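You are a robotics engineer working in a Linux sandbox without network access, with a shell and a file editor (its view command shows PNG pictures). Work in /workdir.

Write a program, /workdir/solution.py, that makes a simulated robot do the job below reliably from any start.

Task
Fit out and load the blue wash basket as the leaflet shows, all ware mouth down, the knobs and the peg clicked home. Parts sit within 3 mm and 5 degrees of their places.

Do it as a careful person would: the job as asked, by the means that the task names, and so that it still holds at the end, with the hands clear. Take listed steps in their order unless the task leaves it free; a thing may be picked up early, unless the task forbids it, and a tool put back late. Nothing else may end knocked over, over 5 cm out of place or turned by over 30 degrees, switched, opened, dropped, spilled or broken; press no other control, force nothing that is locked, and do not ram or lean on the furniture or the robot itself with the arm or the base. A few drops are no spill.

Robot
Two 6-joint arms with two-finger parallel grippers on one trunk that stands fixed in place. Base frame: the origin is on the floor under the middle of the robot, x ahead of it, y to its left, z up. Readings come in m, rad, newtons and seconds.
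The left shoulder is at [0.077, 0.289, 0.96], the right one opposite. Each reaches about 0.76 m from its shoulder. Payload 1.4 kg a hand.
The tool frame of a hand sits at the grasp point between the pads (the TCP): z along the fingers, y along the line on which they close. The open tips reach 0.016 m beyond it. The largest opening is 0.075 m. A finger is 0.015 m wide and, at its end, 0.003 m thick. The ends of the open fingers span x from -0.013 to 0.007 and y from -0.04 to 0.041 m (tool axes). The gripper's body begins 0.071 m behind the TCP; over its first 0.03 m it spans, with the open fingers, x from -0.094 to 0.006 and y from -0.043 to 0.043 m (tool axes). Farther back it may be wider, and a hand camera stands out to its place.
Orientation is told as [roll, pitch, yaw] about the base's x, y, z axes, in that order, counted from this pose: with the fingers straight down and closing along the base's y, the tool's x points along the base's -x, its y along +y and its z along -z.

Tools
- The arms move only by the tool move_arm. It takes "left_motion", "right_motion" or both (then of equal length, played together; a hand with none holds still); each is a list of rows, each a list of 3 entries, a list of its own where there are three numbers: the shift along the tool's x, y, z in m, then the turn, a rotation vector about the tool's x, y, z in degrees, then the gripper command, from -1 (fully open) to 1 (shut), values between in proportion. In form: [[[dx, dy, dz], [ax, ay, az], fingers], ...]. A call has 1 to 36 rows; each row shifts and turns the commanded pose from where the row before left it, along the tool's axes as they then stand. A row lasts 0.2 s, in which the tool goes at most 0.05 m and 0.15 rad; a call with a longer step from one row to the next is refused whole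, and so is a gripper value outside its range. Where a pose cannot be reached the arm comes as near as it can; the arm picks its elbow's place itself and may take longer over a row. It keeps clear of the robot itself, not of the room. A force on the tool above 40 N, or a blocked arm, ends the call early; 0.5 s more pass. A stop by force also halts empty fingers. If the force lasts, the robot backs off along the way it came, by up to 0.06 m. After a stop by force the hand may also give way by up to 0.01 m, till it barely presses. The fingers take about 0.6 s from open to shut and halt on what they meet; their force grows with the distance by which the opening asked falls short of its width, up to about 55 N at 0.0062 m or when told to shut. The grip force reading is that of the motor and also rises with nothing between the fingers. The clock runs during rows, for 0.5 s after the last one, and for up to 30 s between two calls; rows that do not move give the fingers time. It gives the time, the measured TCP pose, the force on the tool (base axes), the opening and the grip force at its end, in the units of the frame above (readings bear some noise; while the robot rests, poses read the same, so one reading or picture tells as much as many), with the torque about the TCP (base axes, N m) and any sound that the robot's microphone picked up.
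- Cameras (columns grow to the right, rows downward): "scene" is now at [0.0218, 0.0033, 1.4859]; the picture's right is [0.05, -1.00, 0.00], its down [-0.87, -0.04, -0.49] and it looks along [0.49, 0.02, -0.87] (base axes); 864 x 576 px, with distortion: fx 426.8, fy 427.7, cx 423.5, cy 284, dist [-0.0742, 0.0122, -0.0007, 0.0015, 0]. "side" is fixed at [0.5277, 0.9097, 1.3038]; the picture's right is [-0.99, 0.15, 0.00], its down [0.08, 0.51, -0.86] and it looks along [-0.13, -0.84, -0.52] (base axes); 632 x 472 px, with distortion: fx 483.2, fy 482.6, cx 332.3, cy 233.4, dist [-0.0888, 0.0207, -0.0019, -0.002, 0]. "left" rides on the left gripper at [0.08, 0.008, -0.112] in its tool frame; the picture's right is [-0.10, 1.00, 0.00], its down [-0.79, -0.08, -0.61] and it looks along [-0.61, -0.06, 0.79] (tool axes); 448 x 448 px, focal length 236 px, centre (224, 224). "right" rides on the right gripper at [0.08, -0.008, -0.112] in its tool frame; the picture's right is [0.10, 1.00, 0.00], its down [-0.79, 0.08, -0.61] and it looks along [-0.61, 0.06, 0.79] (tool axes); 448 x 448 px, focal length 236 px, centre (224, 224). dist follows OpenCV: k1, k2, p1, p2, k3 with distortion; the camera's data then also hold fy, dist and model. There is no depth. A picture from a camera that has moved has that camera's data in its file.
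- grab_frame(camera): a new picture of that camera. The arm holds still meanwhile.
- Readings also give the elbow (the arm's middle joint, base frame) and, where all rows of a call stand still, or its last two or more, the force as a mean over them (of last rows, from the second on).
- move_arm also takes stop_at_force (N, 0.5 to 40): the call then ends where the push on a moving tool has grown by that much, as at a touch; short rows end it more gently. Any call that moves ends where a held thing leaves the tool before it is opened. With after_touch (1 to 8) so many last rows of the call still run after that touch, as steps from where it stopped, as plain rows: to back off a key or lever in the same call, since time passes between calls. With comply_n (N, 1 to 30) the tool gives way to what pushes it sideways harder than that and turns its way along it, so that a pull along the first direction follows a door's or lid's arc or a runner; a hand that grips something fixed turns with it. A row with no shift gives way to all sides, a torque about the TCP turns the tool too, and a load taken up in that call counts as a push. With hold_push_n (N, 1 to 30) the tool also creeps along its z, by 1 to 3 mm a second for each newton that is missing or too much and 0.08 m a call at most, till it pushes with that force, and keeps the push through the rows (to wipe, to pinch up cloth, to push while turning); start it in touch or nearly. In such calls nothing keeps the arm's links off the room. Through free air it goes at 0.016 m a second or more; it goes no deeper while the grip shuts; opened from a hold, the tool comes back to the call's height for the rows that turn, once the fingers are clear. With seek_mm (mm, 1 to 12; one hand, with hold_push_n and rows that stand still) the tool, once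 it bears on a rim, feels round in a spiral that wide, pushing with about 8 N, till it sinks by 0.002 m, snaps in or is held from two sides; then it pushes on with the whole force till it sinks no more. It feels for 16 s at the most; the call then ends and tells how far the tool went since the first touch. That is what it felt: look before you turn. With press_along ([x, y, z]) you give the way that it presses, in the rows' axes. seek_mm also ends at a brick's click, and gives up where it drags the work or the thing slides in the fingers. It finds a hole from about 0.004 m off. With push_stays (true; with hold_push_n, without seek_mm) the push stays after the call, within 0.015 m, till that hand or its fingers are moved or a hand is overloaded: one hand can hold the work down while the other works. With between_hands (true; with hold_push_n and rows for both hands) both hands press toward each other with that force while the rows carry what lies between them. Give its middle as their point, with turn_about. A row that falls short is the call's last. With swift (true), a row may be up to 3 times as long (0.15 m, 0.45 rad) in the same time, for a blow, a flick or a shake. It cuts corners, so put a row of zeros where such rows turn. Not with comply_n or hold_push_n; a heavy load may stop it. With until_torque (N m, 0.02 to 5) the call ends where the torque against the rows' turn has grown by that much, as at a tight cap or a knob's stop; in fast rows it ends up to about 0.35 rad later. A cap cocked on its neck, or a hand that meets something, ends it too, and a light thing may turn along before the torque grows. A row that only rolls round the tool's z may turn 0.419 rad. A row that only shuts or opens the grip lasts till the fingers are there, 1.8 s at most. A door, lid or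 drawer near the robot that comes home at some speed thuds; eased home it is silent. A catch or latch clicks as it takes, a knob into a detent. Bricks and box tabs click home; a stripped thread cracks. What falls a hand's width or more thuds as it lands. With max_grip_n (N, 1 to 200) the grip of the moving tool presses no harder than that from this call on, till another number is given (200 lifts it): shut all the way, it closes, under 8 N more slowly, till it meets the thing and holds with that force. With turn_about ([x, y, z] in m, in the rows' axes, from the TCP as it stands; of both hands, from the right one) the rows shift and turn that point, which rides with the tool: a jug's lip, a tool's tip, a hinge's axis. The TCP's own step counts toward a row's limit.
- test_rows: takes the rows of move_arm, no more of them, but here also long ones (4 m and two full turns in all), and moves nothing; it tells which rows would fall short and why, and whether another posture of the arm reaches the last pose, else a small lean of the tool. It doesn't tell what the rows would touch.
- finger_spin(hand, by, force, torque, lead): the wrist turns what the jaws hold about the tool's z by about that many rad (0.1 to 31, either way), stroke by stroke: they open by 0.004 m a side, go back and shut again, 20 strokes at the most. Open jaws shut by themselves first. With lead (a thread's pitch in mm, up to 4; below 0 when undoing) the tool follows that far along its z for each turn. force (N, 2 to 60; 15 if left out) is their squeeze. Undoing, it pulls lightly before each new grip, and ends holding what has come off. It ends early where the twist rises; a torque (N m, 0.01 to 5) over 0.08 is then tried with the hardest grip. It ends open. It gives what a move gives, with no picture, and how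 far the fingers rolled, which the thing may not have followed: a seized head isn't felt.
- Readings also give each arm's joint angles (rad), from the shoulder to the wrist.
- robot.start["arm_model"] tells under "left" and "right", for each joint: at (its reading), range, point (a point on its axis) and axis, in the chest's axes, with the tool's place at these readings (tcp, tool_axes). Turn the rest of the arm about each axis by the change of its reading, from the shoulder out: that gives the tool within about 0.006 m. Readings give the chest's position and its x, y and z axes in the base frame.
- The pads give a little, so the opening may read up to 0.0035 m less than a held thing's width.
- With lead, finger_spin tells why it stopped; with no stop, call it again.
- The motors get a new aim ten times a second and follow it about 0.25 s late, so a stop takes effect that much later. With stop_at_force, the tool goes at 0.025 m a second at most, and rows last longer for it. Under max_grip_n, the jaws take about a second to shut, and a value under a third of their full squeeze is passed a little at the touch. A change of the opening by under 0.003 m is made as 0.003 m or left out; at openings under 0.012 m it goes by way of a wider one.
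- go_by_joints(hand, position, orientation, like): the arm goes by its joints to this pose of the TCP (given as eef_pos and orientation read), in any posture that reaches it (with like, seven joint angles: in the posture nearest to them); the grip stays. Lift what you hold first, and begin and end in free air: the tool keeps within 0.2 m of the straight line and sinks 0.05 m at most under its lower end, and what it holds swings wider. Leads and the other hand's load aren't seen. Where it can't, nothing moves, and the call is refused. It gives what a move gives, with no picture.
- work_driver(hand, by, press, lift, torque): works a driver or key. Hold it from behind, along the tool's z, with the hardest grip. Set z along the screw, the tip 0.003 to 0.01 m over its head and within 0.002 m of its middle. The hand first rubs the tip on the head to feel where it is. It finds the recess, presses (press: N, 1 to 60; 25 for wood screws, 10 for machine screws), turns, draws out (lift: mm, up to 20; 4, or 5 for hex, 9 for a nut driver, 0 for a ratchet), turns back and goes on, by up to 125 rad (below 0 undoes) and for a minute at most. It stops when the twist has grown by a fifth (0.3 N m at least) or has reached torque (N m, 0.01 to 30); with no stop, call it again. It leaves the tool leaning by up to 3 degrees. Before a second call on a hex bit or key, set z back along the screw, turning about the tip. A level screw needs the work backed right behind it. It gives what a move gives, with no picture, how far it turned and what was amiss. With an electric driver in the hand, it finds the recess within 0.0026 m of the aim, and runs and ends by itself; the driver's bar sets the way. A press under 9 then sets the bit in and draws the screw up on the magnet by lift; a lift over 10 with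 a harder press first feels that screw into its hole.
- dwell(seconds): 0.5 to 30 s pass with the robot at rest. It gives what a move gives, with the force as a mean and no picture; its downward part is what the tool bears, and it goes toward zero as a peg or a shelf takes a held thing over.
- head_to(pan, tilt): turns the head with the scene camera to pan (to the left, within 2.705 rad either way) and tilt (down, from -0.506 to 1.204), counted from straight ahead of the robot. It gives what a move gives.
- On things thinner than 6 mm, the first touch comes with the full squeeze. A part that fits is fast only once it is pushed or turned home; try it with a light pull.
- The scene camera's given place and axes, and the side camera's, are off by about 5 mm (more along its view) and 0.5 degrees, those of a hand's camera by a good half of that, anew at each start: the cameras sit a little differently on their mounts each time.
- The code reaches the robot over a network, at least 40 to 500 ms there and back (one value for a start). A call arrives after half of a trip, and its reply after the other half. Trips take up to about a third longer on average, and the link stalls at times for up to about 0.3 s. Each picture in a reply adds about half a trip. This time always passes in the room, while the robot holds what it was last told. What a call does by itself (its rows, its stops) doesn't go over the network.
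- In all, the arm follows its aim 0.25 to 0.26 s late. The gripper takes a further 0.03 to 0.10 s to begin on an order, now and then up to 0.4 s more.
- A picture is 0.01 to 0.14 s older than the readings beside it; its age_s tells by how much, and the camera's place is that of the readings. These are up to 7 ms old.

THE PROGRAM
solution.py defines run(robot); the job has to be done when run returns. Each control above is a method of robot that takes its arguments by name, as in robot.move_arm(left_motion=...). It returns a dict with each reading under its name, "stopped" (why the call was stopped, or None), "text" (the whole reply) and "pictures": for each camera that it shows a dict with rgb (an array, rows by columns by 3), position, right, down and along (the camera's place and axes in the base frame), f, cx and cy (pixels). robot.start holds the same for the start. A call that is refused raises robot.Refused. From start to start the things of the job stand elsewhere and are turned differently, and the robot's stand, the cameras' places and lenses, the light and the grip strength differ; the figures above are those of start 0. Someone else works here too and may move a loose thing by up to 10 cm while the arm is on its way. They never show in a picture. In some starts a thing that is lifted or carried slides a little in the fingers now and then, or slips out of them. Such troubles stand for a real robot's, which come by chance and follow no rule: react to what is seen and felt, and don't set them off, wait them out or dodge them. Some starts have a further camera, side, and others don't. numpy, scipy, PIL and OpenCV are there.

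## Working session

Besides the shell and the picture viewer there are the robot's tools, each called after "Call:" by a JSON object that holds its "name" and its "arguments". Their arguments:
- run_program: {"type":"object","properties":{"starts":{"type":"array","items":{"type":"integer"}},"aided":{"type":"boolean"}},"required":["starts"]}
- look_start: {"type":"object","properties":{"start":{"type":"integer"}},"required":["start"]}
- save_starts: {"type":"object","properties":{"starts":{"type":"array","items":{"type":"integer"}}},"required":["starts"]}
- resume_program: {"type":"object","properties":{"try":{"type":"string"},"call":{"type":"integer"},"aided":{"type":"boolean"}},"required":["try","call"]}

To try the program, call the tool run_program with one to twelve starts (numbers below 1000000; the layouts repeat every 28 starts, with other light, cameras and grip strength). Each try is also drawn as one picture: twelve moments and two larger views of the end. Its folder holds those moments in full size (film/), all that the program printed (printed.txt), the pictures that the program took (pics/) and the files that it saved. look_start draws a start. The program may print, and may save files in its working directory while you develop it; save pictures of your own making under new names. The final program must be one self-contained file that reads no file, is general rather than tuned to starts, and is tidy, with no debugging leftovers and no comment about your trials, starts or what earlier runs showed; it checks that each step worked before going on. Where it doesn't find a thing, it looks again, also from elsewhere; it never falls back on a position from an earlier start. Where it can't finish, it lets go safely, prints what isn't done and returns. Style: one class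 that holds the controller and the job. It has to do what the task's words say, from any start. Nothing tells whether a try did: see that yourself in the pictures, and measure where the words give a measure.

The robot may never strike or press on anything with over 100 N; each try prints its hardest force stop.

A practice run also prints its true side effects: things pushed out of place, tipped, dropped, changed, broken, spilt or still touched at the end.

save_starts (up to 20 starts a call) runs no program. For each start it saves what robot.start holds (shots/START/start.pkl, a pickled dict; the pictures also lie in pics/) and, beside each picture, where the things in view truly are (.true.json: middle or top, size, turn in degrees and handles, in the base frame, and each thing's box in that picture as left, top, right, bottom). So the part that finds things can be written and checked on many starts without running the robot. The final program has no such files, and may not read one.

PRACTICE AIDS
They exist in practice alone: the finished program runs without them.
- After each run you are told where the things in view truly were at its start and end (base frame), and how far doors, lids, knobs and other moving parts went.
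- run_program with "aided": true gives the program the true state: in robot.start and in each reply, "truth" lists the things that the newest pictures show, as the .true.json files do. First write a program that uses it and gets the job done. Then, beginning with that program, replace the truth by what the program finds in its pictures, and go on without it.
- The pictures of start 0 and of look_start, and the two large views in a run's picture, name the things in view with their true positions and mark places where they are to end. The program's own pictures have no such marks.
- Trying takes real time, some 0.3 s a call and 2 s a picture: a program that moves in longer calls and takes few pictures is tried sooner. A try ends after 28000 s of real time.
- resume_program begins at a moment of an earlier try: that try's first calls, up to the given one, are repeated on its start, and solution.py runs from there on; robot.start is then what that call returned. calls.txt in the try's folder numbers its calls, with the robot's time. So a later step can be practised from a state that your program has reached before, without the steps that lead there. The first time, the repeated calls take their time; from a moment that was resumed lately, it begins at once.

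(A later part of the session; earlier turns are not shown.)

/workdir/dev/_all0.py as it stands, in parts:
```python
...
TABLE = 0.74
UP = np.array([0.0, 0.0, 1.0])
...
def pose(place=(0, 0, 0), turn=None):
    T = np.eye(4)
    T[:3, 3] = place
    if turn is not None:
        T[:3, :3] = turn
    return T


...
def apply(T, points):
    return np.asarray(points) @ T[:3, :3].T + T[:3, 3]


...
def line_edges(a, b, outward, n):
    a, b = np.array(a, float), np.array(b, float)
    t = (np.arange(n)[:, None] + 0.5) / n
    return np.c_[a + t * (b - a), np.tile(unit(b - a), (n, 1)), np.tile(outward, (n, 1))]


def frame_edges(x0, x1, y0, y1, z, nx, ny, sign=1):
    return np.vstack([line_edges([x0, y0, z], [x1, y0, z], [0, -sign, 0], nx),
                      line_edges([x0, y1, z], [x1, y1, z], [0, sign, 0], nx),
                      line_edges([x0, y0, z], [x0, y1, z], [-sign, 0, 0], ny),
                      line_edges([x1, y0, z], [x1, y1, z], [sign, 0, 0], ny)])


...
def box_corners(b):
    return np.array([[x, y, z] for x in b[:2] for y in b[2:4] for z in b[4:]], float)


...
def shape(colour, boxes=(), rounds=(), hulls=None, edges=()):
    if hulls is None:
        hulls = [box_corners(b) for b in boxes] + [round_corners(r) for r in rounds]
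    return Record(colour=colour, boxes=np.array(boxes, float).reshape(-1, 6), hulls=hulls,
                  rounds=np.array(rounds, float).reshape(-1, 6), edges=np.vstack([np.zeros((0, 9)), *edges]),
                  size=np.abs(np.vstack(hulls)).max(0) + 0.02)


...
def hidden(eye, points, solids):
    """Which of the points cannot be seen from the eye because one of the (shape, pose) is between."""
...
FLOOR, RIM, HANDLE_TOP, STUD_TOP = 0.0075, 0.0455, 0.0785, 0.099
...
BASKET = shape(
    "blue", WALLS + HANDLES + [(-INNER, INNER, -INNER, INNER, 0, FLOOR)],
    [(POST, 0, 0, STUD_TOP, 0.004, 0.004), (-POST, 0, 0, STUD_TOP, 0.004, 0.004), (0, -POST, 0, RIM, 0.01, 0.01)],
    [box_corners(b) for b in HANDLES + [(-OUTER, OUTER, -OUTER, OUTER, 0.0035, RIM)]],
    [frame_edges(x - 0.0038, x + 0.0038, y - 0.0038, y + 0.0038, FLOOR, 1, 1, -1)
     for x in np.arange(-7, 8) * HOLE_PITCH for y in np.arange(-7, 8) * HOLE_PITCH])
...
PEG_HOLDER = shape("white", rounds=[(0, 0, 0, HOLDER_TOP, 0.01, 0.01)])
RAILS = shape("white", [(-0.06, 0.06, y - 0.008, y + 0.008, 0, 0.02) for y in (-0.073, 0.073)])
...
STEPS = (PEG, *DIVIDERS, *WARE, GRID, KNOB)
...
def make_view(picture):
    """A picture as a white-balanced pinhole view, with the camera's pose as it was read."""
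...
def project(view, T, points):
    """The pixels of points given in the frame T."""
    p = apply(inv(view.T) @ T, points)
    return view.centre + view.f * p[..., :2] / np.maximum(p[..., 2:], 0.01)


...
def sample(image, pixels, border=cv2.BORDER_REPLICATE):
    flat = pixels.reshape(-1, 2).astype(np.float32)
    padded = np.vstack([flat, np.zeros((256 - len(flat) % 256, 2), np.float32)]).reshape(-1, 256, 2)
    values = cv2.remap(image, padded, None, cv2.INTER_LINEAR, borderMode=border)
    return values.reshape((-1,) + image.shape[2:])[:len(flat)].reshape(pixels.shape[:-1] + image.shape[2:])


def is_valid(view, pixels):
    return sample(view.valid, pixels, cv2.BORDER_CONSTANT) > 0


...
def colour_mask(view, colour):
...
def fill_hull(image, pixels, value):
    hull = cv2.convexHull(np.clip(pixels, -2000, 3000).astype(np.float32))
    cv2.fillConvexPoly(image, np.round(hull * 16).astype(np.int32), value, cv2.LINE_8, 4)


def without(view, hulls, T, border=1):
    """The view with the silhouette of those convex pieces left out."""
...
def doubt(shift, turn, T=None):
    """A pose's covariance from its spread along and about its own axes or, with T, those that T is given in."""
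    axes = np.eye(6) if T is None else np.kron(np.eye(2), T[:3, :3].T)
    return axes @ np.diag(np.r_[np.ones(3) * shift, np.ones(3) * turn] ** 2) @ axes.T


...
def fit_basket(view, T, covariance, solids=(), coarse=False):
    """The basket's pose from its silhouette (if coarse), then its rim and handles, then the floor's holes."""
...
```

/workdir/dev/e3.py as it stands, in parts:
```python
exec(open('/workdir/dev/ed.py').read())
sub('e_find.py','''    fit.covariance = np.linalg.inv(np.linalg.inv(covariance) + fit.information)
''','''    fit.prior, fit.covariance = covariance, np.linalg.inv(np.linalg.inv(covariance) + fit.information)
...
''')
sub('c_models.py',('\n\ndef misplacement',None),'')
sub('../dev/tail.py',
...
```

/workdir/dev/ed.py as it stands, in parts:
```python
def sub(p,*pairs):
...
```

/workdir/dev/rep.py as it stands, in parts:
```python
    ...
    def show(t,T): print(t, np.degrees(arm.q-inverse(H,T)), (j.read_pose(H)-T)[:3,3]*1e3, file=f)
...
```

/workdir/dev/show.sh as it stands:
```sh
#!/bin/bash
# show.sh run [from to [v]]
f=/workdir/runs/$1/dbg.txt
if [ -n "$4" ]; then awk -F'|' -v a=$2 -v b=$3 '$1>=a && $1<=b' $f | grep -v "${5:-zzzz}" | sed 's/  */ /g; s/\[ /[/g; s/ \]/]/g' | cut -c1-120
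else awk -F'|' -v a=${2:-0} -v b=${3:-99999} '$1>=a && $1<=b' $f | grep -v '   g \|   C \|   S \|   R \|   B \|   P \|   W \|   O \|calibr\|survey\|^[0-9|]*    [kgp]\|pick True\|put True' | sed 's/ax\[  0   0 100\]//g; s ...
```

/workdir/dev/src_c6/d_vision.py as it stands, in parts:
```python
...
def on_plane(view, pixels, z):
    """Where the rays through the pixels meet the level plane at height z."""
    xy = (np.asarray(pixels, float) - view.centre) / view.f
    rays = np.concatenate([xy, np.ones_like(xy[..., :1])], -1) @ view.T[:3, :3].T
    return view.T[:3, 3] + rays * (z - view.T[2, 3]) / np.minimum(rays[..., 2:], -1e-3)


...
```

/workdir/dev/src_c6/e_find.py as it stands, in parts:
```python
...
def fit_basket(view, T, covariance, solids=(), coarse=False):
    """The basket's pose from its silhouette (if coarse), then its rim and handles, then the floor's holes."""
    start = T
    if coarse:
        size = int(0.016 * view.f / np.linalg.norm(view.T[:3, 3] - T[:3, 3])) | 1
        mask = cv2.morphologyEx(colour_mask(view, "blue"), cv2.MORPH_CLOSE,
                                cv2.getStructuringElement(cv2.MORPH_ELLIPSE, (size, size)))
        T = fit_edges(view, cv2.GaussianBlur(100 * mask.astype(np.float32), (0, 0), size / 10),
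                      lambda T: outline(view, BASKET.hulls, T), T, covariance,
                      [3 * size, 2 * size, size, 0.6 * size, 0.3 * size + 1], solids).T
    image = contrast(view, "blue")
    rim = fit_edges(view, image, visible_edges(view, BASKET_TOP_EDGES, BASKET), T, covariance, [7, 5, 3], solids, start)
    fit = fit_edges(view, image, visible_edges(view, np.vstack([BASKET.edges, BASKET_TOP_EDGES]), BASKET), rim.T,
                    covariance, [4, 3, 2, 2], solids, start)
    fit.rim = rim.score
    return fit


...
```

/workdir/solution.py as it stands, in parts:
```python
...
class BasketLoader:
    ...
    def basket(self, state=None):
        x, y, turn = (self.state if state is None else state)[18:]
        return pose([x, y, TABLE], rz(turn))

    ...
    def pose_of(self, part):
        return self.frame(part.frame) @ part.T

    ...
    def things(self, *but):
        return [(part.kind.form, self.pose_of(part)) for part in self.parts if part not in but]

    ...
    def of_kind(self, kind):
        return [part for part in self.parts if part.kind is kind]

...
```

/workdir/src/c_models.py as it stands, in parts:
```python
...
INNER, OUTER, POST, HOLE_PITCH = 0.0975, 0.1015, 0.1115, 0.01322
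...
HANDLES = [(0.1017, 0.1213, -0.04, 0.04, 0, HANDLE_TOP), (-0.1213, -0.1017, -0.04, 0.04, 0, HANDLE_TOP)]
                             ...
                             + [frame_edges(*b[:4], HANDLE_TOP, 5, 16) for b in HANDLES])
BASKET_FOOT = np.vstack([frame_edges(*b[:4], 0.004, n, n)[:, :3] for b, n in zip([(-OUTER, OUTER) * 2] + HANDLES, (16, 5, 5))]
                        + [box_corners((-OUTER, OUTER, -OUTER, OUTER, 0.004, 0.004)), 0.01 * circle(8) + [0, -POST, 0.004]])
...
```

```bash
cd /workdir; cat > dev/v.sh <<'E'
#!/bin/bash
# v.sh run from to [exclude]
/workdir/dev/show.sh $1 $2 $3 v "${4:-   g }" | sed 's/^\([0-9]*\)|[0-9]*/\1/; s/True/T/; s/ ax\[0 0 100\]//g; s/ divider//' | cut -c1-${W:-95}
E
chmod +x dev/v.sh; dev/v.sh 023_start105 198 208 zz; echo; dev/v.sh 023_start105 433 440 zz; echo;  dev/v.sh 023_start84 800 830;  echo; dev/v.sh 023_start93 704 716
```

```text
200 P l upper table T 0.98 n182 s0.2 [-6.7 4.7 0.][-0. -0.1 0.1]
201 g T [-0.4 0.5 -0.8][0.1 0.1 -0.1] z94.2 [2.2 0.1 -0.3]
202 P l upper table T 0.84 n154 s-0.7 [0.7 -0.6 -0.2][0. -0.3 0.1]
203 g T [-1.8 0.4 -0.3][-0.1 0.3 0.1] z66.5 [-0.6 0. 0.7]
204 g T [-0.6 -0.8 -1.1][-0.1 0.2 -0.] z65.7 [-0.9 0.5 -0.5]
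205 g T [0.1 -0.8 0.1][-0. -0.1 -0.1] z45.0 [-0.6 -0.6 1.]
206 pick T open 2.2 F 27
207 g T [-0.7 -0.3 -1.5][-0.1 0.2 -0.] z92.2 [-0.2 -0.5 -0.8]
208 P l upper left T 0.69 n66 s-1.2 [1.4 1.5 -2.7][6.2 -2.5 0.3]
208 put False

435 P r sauce table False 0.32 n38 s-0.3 [0. 0. 0.][0. 0. 0.]
435 pick False open 59.1 F 0
440 examine sauce pot T [654 -356 779] 
440 PLAN sauce pot [654 -356 779] right tilt 36 w42 cost 4 -> place [515 -68 778] t1

801 pick T open 2.5 F 26
803 P l lower left T 0.88 n122 s-0.6 [1.1 0.5 -1.5][0.5 -1.5 0.4]
807 P l lower left T 0.81 n94 s0.3 [0.1 0.4 0.2][0.1 -0.3 -0.1]
807 B l T 0.58 0.71 n558 [1.8 -0. -0.1][-0. -0.1 0.]
809 W r T 0.37 0.54 n259
809 P r lower left T 0.69 n63 s0.4 [0.3 -0.6 0.4][-0.6 0.1 -0.]
809 O T [[2.1, -0.6, 52.3], [2.1, -0.6, 54.9]]
811 P l lower left T 0.78 n87 s0.2 [-0.2 0.1 0.][-0. -0.1 -0.1]
811 B l T 0.52 0.68 n499 [-0.3 0.6 -0.3][0. 0. 0.1]
812 W r T 0.39 0.54 n262
812 P r lower left T 0.57 n49 s0.2 [0.2 -0.3 -0.][0.2 0.1 -0.]
812 O T [[0.5, 1.0, 50.9], [0.1, 1.0, 51.1]]
820 C T 7 [-0.1 -0.1 -0.8] yaw 0.1 [1. 0.3 -0.3]
821 P l lower left T 0.87 n100 s0.5 [0.2 0.1 -0.2][0.1 -0.4 -0.]
821 B l T 0.53 0.70 n477 [-0.4 0.1 -0.][-0. 0. -0.1]
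822 W r T 0.40 0.55 n220
822 P r lower left T 0.54 n48 s0.1 [0.2 -0.2 0.2][-0.1 0. -0.1]
822 O T [[-0.5, 0.1, 31.8], [-0.8, 0.1, 29.4]]
823 put T
828 B l T 0.50 0.63 n444 [-0.1 0.4 0.7][-0. -0.1 -0.1]
828 P l lower basket T 0.89 n104 s0.1 [2.8 0.1 -0.1][-1.3 -6. -0.3]
830 B l T 0.43 0.53 n289 [-1.9 -0. -0.9][0.1 0.1 -0.]
830 P l lower basket T 0.46 n76 s1.2 [-0.4 -0.8 -0.3][1. 2.1 0.1]
830 CHECK lower False [0.8 2.4 -0.4] TRUE [1.2 -0.6 0.5]
830 PLAN lower [375 5 766] ax[-7 1 100] left tilt 10 w3 cost 1 -> place [372 6 766] t0

706 pick T open 2.3 F 24
708 P l lower left False 0.34 n46 s-0.2 [0. 0. 0.][0. 0. 0.]
713 P l lower left False 0.34 n56 s-0.1 [0. 0. 0.][0. 0. 0.]
713 B l T 0.70 0.69 n696 [-0.8 1.3 0.1][0.2 -0.3 0.2]
716 W r T 0.56 0.56 n483
716 P r lower left T 0.59 n58 s0.3 [-0.1 -3.5 1.4][-6.4 0.3 0.]
716 O T [[-0.2, -6.6, 48.6], [-0.8, -5.2, 71.9]]
716 put False
```

```bash
cd /workdir; cat dev/ov.py | head -3; python3 dev/ov.py 023_start105 2 0.6 202 208 && cp v/a.png v/b.png; python3 dev/ov.py 023_start93 3 0.6 708 716:100,100,700,500; python3 -c "
import cv2,numpy as np
a,b=cv2.imread('v/b.png'),cv2.imread('v/a.png'); w=max(a.shape[1],b.shape[1]); cv2.imwrite('v/a.png',np.vstack([cv2.copyMakeBorder(x,0,0,0,w-x.shape[1],0) for x in (a,b)])[:,:1080])"
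```

```text
import sys,glob,cv2,numpy as np
run,cols,sc=sys.argv[1],int(sys.argv[2]),float(sys.argv[3]); ims=[]
for n in sys.argv[4:]:
```

View /workdir/v/a.png

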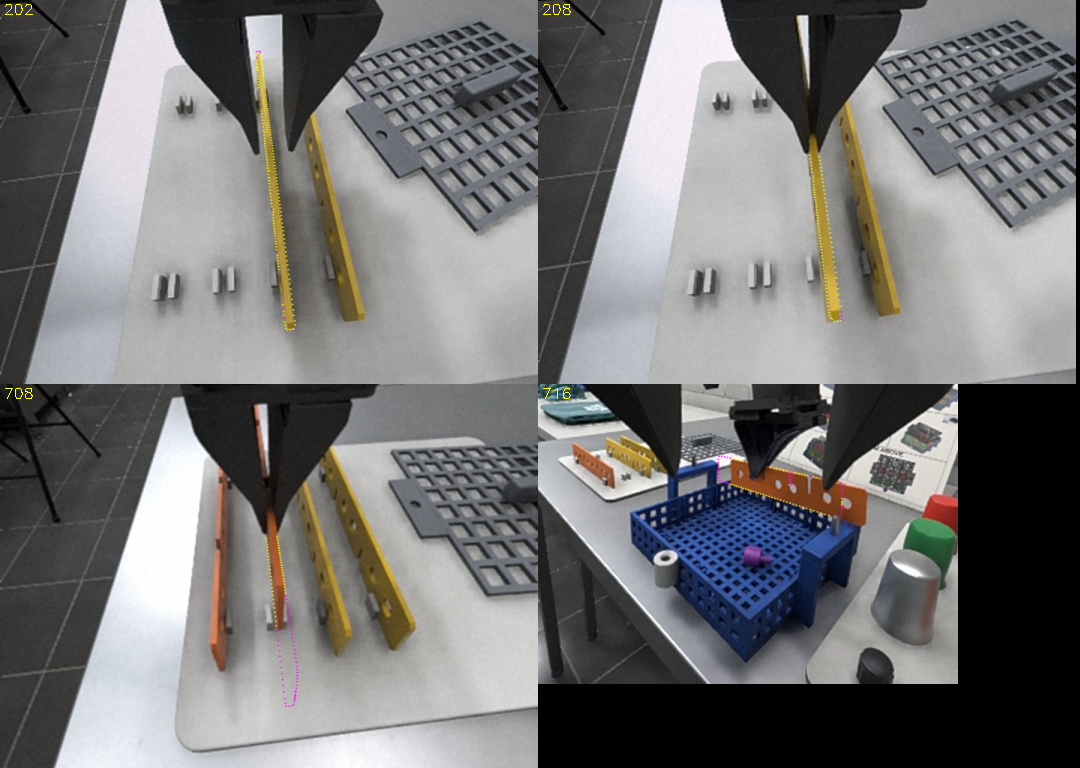

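```bash
cd /workdir; dev/v.sh 023_start93 698 707 zz; dev/v.sh 023_start93 727 745;  python3 dev/ov.py 023_start93 3 0.45 701 703 735; grep -o 'turned[^;]*;' runs/023_start93/printed.txt | head -2; tail -5 runs/023_start93/printed.txt | cut -c1-200
```

```text
698 g T [-0.2 -0.3 -4.9][-0.2 0.2 0.] z74.8 [-1. -0.1 0.]
698 set_aside T
698 STEP peg False
698 PLAN lower [411 352 767] left tilt 10 w3 cost 2 -> place [475 8 766] t0
701 P l lower table T 0.43 n98 s0.0 [11. -13.8 -0.3][0. -0. 0.7]
702 g T [-1.6 -0.5 -2.][-0.1 0.3 -0.3] z92.5 [-1.7 0.5 -0.5]
703 P l lower table T 0.66 n125 s-0.2 [0.7 -0.7 -0.2][0. -0.2 0.]
704 g T [0.9 0. -0.9][-0. 0.1 0.] z65.3 [-0.1 -0.8 -0.2]
705 g T [0.1 -0.1 -0.2][-0. 0.1 0.] z44.0 [-0.1 1. 0.9]
706 pick T open 2.3 F 24
707 g T [-0.5 -0.1 -0.9][-0. 0.2 -0.] z91.2 [-0.2 0.9 -0.5]
727 set_aside T
732 examine lower T [424 365 767] 
732 PLAN lower [444 351 767] left tilt 10 w3 cost 5 -> place [475 6 766] t0
735 P l lower table False 0.25 n81 s0.0 [0. 0. 0.][0. 0. 0.]
735 pick False open 14.8 F 0
740 examine lower T [390 366 767] 
740 PLAN lower [424 365 767] left tilt 18 w3 cost 2 -> place [475 6 766] t0
743 P l lower table T 0.89 n146 s-0.4 [-0.4 1.4 0.1][0. -0.6 1.]
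Not done: 3 x tasting cup
Not done: 3 x milk pot
Not done: 1 x grid
Not done: 2 x knob
cpu 145 calls 989
```

View /workdir/v/a.png

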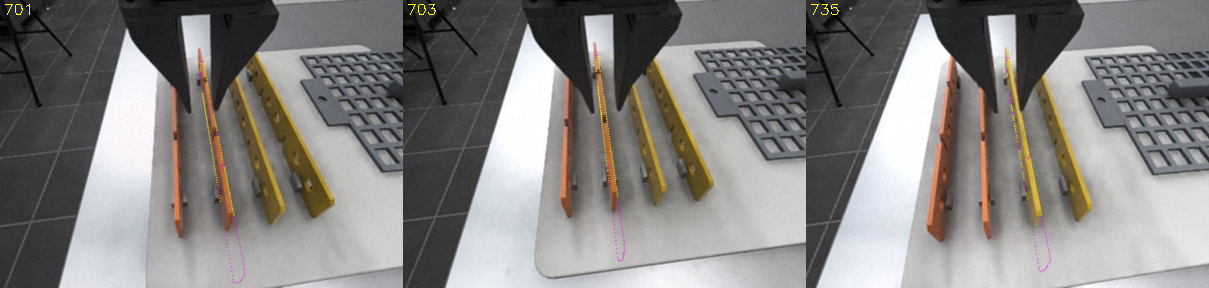

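```bash
cd /workdir; W=130 dev/v.sh 023_start93 0 48; grep calibrate runs/023_start{84,105}/dbg.txt | cut -d'|' -f2; grep -c . runs/023_start93/dbg.txt; grep '   B l\|   W l' runs/023_start93/dbg.txt | awk -F'|' '$1>48 && $1<720' | cut -c1-80 | head
```

```text
6 survey T [460 25 740] -177 17
6 grid [691 363 761]
6 knob [405 -176 758]
6 knob [354 -213 750]
6 peg [411 -303 772] ax[0 1 100]
8 B l T 0.40 0.31 n450 [-17.4 16.8 -0.4][1.7 2.8 2.6]
10 B l T 0.30 0.28 n345 [-0.1 1. -0.9][-0.1 0.2 0.]
12 B l T 0.47 0.20 n553 [2.1 2.2 -1.2][0. -0.5 -0.2]
14 B l T 0.39 0.31 n442 [-10.1 1.2 -1.7][-0.3 0.7 -0.1]
16 B l T 0.29 0.30 n320 [-8.2 -0.7 -1.1][0.1 0.1 -0.]
16 calibrate left T [0. -0.3 1.6 1.6 -0. 2.5] [-7.3 11.7 1.] [2. 0.5 -2.6]
19 B l False 0.13 0.19 n94 [0. -0. 0.][-0. 0. -0.]
24 B l T 0.74 0.67 n788 [12.8 -9. 0.3][0.4 -0.1 -0.5]
24 refind T [536 26 740] -177
24 drag T 26 [536 26 740] -177 goal [434 2 740]
26 B l T 0.62 0.49 n627 [2.5 -0.6 0.2][0.2 -0.3 0.]
35 B l T 0.76 0.69 n868 [-0.4 1.1 -0.6][0.2 -0. 0.3]
35 drag T 32 [444 3 740] -90 goal [434 2 740]
38 B r T 0.79 0.70 n941 [-17.7 7. 0.4][-1.2 -1.1 0.8]
40 B r T 0.79 0.72 n895 [0.1 0.8 -0.3][-0.1 0. 0.]
42 B r T 0.81 0.72 n936 [0.4 -0.5 -0.5][0.1 -0.1 -0.]
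44 B r T 0.80 0.73 n965 [-0.6 0.1 0.1][-0.1 0. 0.1]
46 B r T 0.71 0.57 n726 [-1.6 -0.6 -0.7][-0.1 -0. 0.3]
46 calibrate right T [0.7 -0.3 0.7 -0.5 1.6 -0.5] [-16.7 6.7 0.6] [-5.1 2. -0.6]
48 holder 124.25273 [-8. 4. 0.]
42 calibrate left True [ 0.1 -0.2  0.5 -2.3  1.3 -2.2] [-11.2  -2.6   2.6] [-2.9 -0.9  2.3]
94 calibrate right True [-0.2 -0.3  1.1 -1.3  0.8  3.6] [-6.1  0.7  1.9] [-0.4 -4.  -1.7]
44 calibrate left True [-0.3  0.2 -0.2 -2.8 -0.4  0.5] [-6.2 -1.   0.1] [-2.2  1.8  1.5]
99 calibrate right True [-0.1 -0.1  0.7  4.9  1.3 -1.2] [25.4 -1.6 -1.5] [ 2.4  1.8 -4.9]
869
67|160    W l True 0.44 0.53 n389
263|449    W l True 0.29 0.52 n142
353|588    W l True 0.27 0.54 n164
468|751    W l True 0.28 0.55 n197
575|911    W l True 0.23 0.47 n167
693|1092    W l True 0.22 0.45 n175
713|1140    B l True 0.70 0.69 n696 [-0.8  1.3  0.1][ 0.2 -0.3  0.2]
```

```bash
cd /workdir; cp solution.py runs/023_solution.py; cat > dev/replay.py <<'E'
# replay.py RUN : replays a run offline with its own solution (runs/NNN_solution.py); dumps the views given to match_basket / track_part
import sys,pickle,os,cv2,numpy as np,io
run=sys.argv[1]; os.chdir('/workdir'); L=pickle.load(open(f'runs/{run}/log.pkl','rb'))
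G={'_SAVE':False,'__name__':'sol'}; exec(open(f'runs/{run[:3]}_solution.py').read(),G); G['_OUT']=open(os.devnull,'w')
class R:
    start=dict(L[0][2],pictures={}); n=0
    class Refused(Exception): pass
    def __getattr__(s,name):
        def call(**kw):
            R.n+=1
            if R.n>=len(L) or L[R.n][0]!=name: print('diverged',R.n,name); raise RuntimeError('cap')
            r=dict(L[R.n][2]); r['pictures']={c:{k:(cv2.imdecode(v,1) if k=='rgb' else v) for k,v in p.items()} for c,p in r['pictures'].items()}; return r
        return call
out=[]; BL=G['BasketLoader']; names={id(k.form):k.name for k in G['STEPS']}; names.update({id(G[n]):n for n in ('BASKET','PEG_HOLDER','RAILS')})
def pack(v): return dict(n=R.n,T=v.T.copy(),valid=np.packbits(v.valid),hand=v.hand)
def sol(s): return [(names[id(f)],T) for f,T in s]
f=BL.match_basket
def g(j,v):
    d=dict(pack(v),what='B',B=j.basket(),solids=sol(j.things()),looks=j.arms[v.hand].looks); r=f(j,v); d['fit']=None if r is None else (r.T,r.score,r.rim); out.append(d); return r
BL.match_basket=g
t=G['track_part']
def h(v,kind,T,cov,loose,solids=()):
    r=t(v,kind,T,cov,loose,solids); j=G['_J']; p=min((p for p in j.of_kind(kind)),key=lambda p:np.abs(j.pose_of(p)-T).sum())
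    out.append(dict(pack(v),what='P',kind=kind.name,pose=T,cov=cov,loose=loose,solids=sol(solids),frame=p.frame,fit=(r.T,r.score),B=j.basket())); return r
G['track_part']=h
G['run'](R()); pickle.dump(out,open(f'runs/{run}/views.pkl','wb')); print(len(out),R.n)
E
export OMP_NUM_THREADS=1; (python3 dev/replay.py 023_start105 > /tmp/r1.txt 2>&1; python3 dev/replay.py 023_start84 > /tmp/r2.txt 2>&1) & python3 dev/replay.py 023_start93 2>&1 | tail -5; cat /tmp/r1.txt; cat dev/lib.py dev/n1.py | head -40
```

```text
Not done: 3 x milk pot
Not done: 1 x grid
Not done: 2 x knob
cpu 167 calls 989
207 989
import glob,pickle,os,sys,time
_f='/workdir/dev/_all%d.py'%(os.getpid()%4); _s=''.join(open(f).read() for f in sorted(glob.glob('/workdir/src/[a-z]_*.py'))); open(_f,'w').write(_s); exec(compile(_s,_f,'exec'),globals())
np.set_printoptions(precision=4,suppress=True,linewidth=200)
def Rof(o): return Rotation.from_euler('xyz',o).as_matrix()@FINGERS_DOWN
def tool(r,h): return pose(r[h+'_eef_pos'],Rof(r[h+'_orientation']))
def draw(view,uvs,sc=2,cols=((255,255,0),(0,255,255),(255,0,255)),crop=None,rot=True,rad_=12):
    im=cv2.resize(view.rgb.clip(0,255).astype(np.uint8),None,fx=sc,fy=sc,interpolation=cv2.INTER_CUBIC)
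    for k,uv in enumerate(uvs):
        for p in np.clip(uv,-999,1999): cv2.circle(im,tuple(int(x) for x in np.round(((p+.5)*sc-.5)*16)),rad_,cols[k%len(cols)],-1,cv2.LINE_AA,4)
    if crop is not None: im=cv2.copyMakeBorder(im,400,400,400,400,0)[400+int(crop[1]*sc):400+int(crop[1]*sc)+int(crop[3]*sc),400+int(crop[0]*sc):400+int(crop[0]*sc)+int(crop[2]*sc)]
    elif view.rgb.shape[0]==448: im=im[:int(330*sc)]
    return np.ascontiguousarray(im[::-1,::-1]) if rot and view.rgb.shape[0]==448 else im
def tile(ims,cols,out='/workdir/v/a.png',labels=None):
    H=max(i.shape[0] for i in ims); W=max(i.shape[1] for i in ims)
    ims=[cv2.copyMakeBorder(i,0,H-i.shape[0],0,W-i.shape[1],0) for i in ims]
    if labels is not None:
        for i,l in zip(ims,labels): cv2.putText(i,str(l),(3,13),0,.45,(0,255,255),1)
    while len(ims)%cols: ims.append(ims[0]*0)
    cv2.imwrite(out,np.vstack([np.hstack(ims[i:i+cols]) for i in range(0,len(ims),cols)])[...,::-1])
def loadviews():
    D=pickle.load(open('/workdir/dev/views.pkl','rb'))
    for s in D:
        for v in D[s][0]: v.rgb=v.rgb.astype(np.float32)
    return D
def truths(th,name): return [pose(t['centre'],rz(rad(t['yaw']))) for t in th if t['name']==name]
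def ruled(v,T,ex,ey,a,b,res,o=(0,0,0),step=.01):
    A,B=np.meshgrid(np.arange(a[0],a[1],res),np.arange(b[1],b[0],-res)); P=np.array(o)+A[...,None]*np.array(ex)+B[...,None]*np.array(ey)
    uv=project(v,T,P).astype(np.float32); im=(255*(cv2.remap(v.rgb,uv[...,0],uv[...,1],cv2.INTER_CUBIC).clip(0,255)/255)**.7).astype(np.uint8)
    for x in np.arange(np.ceil(a[0]/step)*step,a[1],step):
        for y in np.arange(np.ceil(b[0]/step)*step,b[1],step):
            cv2.circle(im,(int(round((x-a[0])/res)),int(round((b[1]-y)/res))),1 if abs(x)>1e-6 and abs(y)>1e-6 else 2,(0,255,255),-1)
    return im
exec(open('/workdir/dev/lib.py').read())
from scipy.optimize import minimize
def pic(run,n):
    L=pickle.load(open(f'runs/{run}/log.pkl','rb')); p=dict(next(iter(L[n][2]['pictures'].values()))); p['rgb']=cv2.imdecode(p['rgb'],1); return make_view(p)
if __name__=='__main__':
  ims=[]
  for run,n,uv in (('014_start58',64,(221,190)),('014_start58',71,(221,200)),('014_start58',74,(221,200)),('014_start65',101,(221,195))):
    v=pic(run,n); c=v.rgb[uv[1]-36:uv[1]+36,uv[0]-24:uv[0]+26][::-1,::-1]; im=(255*(cv2.resize(c,None,fx=6,fy=6,interpolation=cv2.INTER_CUBIC).clip(0,255)/255)**.6).astype(np.uint8)
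```

```bash
cd /workdir; cat > dev/w.py <<'E'
exec(open('/workdir/dev/lib.py').read())
FORMS={k.name:k.form for k in STEPS}; FORMS.update(BASKET=BASKET,PEG_HOLDER=PEG_HOLDER,RAILS=globals().get('RAILS')); KIND={k.name:k for k in STEPS}
def records(run,what):
    L=pickle.load(open(f'runs/{run}/log.pkl','rb'))
    for d in pickle.load(open(f'runs/{run}/views.pkl','rb')):
        if d['what']!=what: continue
        def view(d=d):
            n=d['n']
            while d['hand'] not in L[n][2].get('pictures',{}): n-=1
            p=dict(L[n][2]['pictures'][d['hand']]); p['rgb']=cv2.imdecode(p['rgb'],1); v=make_view(p); v.T=d['T']; v.hand=d['hand']; v.valid=np.unpackbits(d['valid']).reshape(448,448); return v
        d['solids']=[(FORMS[n],T) for n,T in d['solids']]; d['view']=view; yield Record(**d)
E
cat > dev/b1.py <<'E'
exec(open('/workdir/dev/w.py').read())
MID=np.vstack([frame_edges(-.0995,.0995,-.0995,.0995,RIM,20,20)[:,:3]]+[line_edges([x,-.035,HANDLE_TOP],[x,.035,HANDLE_TOP],UP,8)[:,:3] for x in (-.117,-.106,.106,.117)])
def agree(v,T,solids):
    blue=colour_mask(v,'blue')*v.valid; near=np.zeros_like(blue); fill_hull(near,project(v,T,box_corners((-.15,.15,-.13,.13,0,.06))),1)
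    stray=(blue*near*without(v,BASKET.hulls,T,3).valid).sum()/max(1,blue.sum())
    px=project(v,T,MID); ok=is_valid(v,px)&~hidden(v.T[:3,3],apply(T,MID+.001*UP),solids+[(BASKET,T)])
    return stray,sample(cv2.dilate(blue,np.ones((2,2))),px[ok]).mean() if ok.any() else 0
for run in sys.argv[1:]:
    G=[];Bd=[]
    for i,r in enumerate(records(run,'B')):
        if r.fit is None: continue
        v=r.view(); a=agree(v,r.fit[0],r.solids)
        if r.n<20 or a[0]>.012 or a[1]<.85: print(run,r.n,r.hand[0],'%.2f %.2f'%r.fit[1:],np.round(a,3))
        G.append([*r.fit[1:],*a])
        if i%4==0:
            f=fit_basket(v,r.fit[0]@pose([[.0132,0,0],[0,.0132,0],[-.0132,0,0],[0,-.0132,0]][i//4%4]),doubt(.004,.012),r.solids)
            if np.linalg.norm((f.T-r.fit[0])[:3,3])>.005: Bd.append([f.score,f.rim,*agree(v,f.T,r.solids)])
    print('good',len(G),'\n',np.percentile(G,[0,5,50,95,100],axis=0).T.round(3)); print('bad',len(Bd),'\n',np.percentile(Bd,[0,5,50,95,100],axis=0).T.round(3))
E
sleep 100; cat /tmp/r1.txt /tmp/r2.txt | grep -v Not; export OMP_NUM_THREADS=1; python3 dev/b1.py 023_start93 023_start105 2>&1 | tail -60
```

```text
cpu 214 calls 1101
342 1101
023_start93 8 l 0.40 0.31 [0.047 0.549]
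023_start93 10 l 0.30 0.28 [0.029 0.522]
023_start93 12 l 0.39 0.25 [0.218 0.564]
023_start93 14 l 0.39 0.31 [0.071 0.556]
023_start93 16 l 0.31 0.30 [0.049 0.57 ]
023_start93 693 l 0.22 0.46 [0.    0.838]
good 77 
 [[0.218 0.275 0.588 0.766 0.809]
 [0.252 0.312 0.663 0.731 0.759]
 [0.    0.    0.    0.032 0.218]
 [0.522 0.568 1.    1.    1.   ]]
bad 20 
 [[0.074 0.253 0.528 0.67  0.68 ]
 [0.189 0.194 0.372 0.547 0.604]
 [0.    0.    0.032 0.128 0.145]
 [0.523 0.544 0.72  0.935 0.977]]
023_start105 8 l 0.72 0.65 [0. 1.]
023_start105 10 l 0.73 0.61 [0. 1.]
023_start105 12 l 0.60 0.51 [0. 1.]
023_start105 14 l 0.66 0.63 [0. 1.]
023_start105 16 l 0.69 0.65 [0. 1.]
023_start105 19 l 0.58 0.48 [0. 1.]
023_start105 33 r 0.61 0.59 [0.    0.848]
023_start105 175 r 0.23 0.35 [0.    0.838]
023_start105 178 r 0.23 0.34 [0.    0.791]
023_start105 235 r 0.30 0.48 [0.    0.731]
023_start105 239 r 0.28 0.45 [0.    0.779]
023_start105 288 r 0.34 0.46 [0.    0.831]
023_start105 300 r 0.33 0.40 [0.    0.797]
023_start105 321 r 0.35 0.53 [0.75  0.951]
023_start105 327 r 0.30 0.48 [0.725 0.972]
023_start105 360 r 0.33 0.56 [0.    0.745]
023_start105 379 r 0.32 0.48 [0.777 0.85 ]
023_start105 432 r 0.36 0.60 [0.    0.846]
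023_start105 450 r 0.33 0.39 [0.    0.688]
023_start105 456 r 0.32 0.34 [0.    0.625]
023_start105 551 r 0.38 0.65 [0.    0.719]
023_start105 556 r 0.37 0.66 [0.939 0.769]
023_start105 570 r 0.36 0.65 [0.    0.836]
023_start105 811 r 0.36 0.49 [0.711 0.958]
023_start105 818 r 0.35 0.50 [0.819 0.857]
023_start105 931 r 0.31 0.52 [0.    0.821]
023_start105 1035 r 0.40 0.54 [0.    0.811]
023_start105 1049 r 0.42 0.53 [0.    0.746]
023_start105 1064 r 0.38 0.54 [0.556 0.879]
023_start105 1071 r 0.34 0.57 [0.736 0.905]
023_start105 1080 r 0.42 0.62 [0.743 0.696]
good 151 
 [[0.233 0.295 0.413 0.629 0.728]
 [0.34  0.402 0.566 0.718 0.768]
 [0.    0.    0.    0.633 0.939]
 [0.625 0.774 0.976 1.    1.   ]]
bad 32 
 [[0.094 0.159 0.262 0.544 0.611]
 [0.132 0.189 0.289 0.471 0.515]
 [0.    0.    0.054 0.515 0.781]
 [0.174 0.44  0.643 0.932 0.95 ]]
```

```bash
cd /workdir; cat > /tmp/e2.py <<'E'
exec(open('/workdir/dev/ed.py').read())
sub('c_models.py', 'BASKET_FOOT = ', '''BASKET_BOUNDS, BASKET_SURROUNDS = (
    shape("blue", [np.add(box, margin * np.array([-1, 1, -1, 1, 0, 0.6])) for box in HANDLES + [(*(-OUTER, OUTER) * 2, 0, RIM)]])
    for margin in (0.004, 0.045))
BASKET_FOOT = ''')
sub('e_find.py', '''    fit.rim = rim.score
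    return fit
''', '''    fit.rim, fit.stray = rim.score, stray_share(view, fit.T)
    return fit


def stray_share(view, T):
    """The share of the blue around a basket at T that does not belong to it."""
    pixels = np.argwhere((colour_mask(view, "blue") * view.valid)[::3, ::3])[:, ::-1] * 3.0
    inside, near = (hidden(view.T[:3, 3], on_plane(view, pixels, TABLE), [(form, T)]).sum()
                    for form in (BASKET_BOUNDS, BASKET_SURROUNDS))
    return 1 - inside / max(near, 1)
''') if 'fit.rim = rim.score' in open('/workdir/src/e_find.py').read() else sub('d_vision.py', '''    fit.rim = rim.score
    return fit
''', '''    fit.rim, fit.stray = rim.score, stray_share(view, fit.T)
    return fit


def stray_share(view, T):
    """The share of the blue around a basket at T that does not belong to it."""
    pixels = np.argwhere((colour_mask(view, "blue") * view.valid)[::3, ::3])[:, ::-1] * 3.0
    inside, near = (hidden(view.T[:3, 3], on_plane(view, pixels, TABLE), [(form, T)]).sum()
                    for form in (BASKET_BOUNDS, BASKET_SURROUNDS))
    return 1 - inside / max(near, 1)
''')
E
python3 /tmp/e2.py; cat > dev/b1.py <<'E'
exec(open('/workdir/dev/w.py').read())
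for run in sys.argv[1:]:
    G=[];Bd=[]
    for i,r in enumerate(records(run,'B')):
        if r.fit is None: continue
        v=r.view(); a=stray_share(v,r.fit[0])
        if a>.004: print(run,r.n,r.hand[0],'%.2f %.2f'%r.fit[1:],np.round(a,3))
        if i%4==0:
            f=fit_basket(v,r.fit[0]@pose([[.0132,0,0],[0,.0132,0],[-.0132,0,0],[0,-.0132,0]][i//4%4]),doubt(.004,.012),r.solids)
            if np.linalg.norm((f.T-r.fit[0])[:3,3])>.005: Bd.append(f.stray)
    print('bad',len(Bd),np.percentile(Bd,[5,15,25,50,95],axis=0).T.round(3))
E
export OMP_NUM_THREADS=1; python3 dev/b1.py 023_start93 023_start105 023_start84 2>&1 | tail -40
```

```text
023_start93 8 l 0.40 0.31 0.062
023_start93 10 l 0.30 0.28 0.061
023_start93 12 l 0.39 0.25 0.313
023_start93 14 l 0.39 0.31 0.076
023_start93 16 l 0.31 0.30 0.055
bad 20 [0.    0.005 0.012 0.032 0.108]
bad 32 [0.    0.003 0.009 0.039 0.217]
bad 13 [0.    0.001 0.002 0.055 0.116]
```

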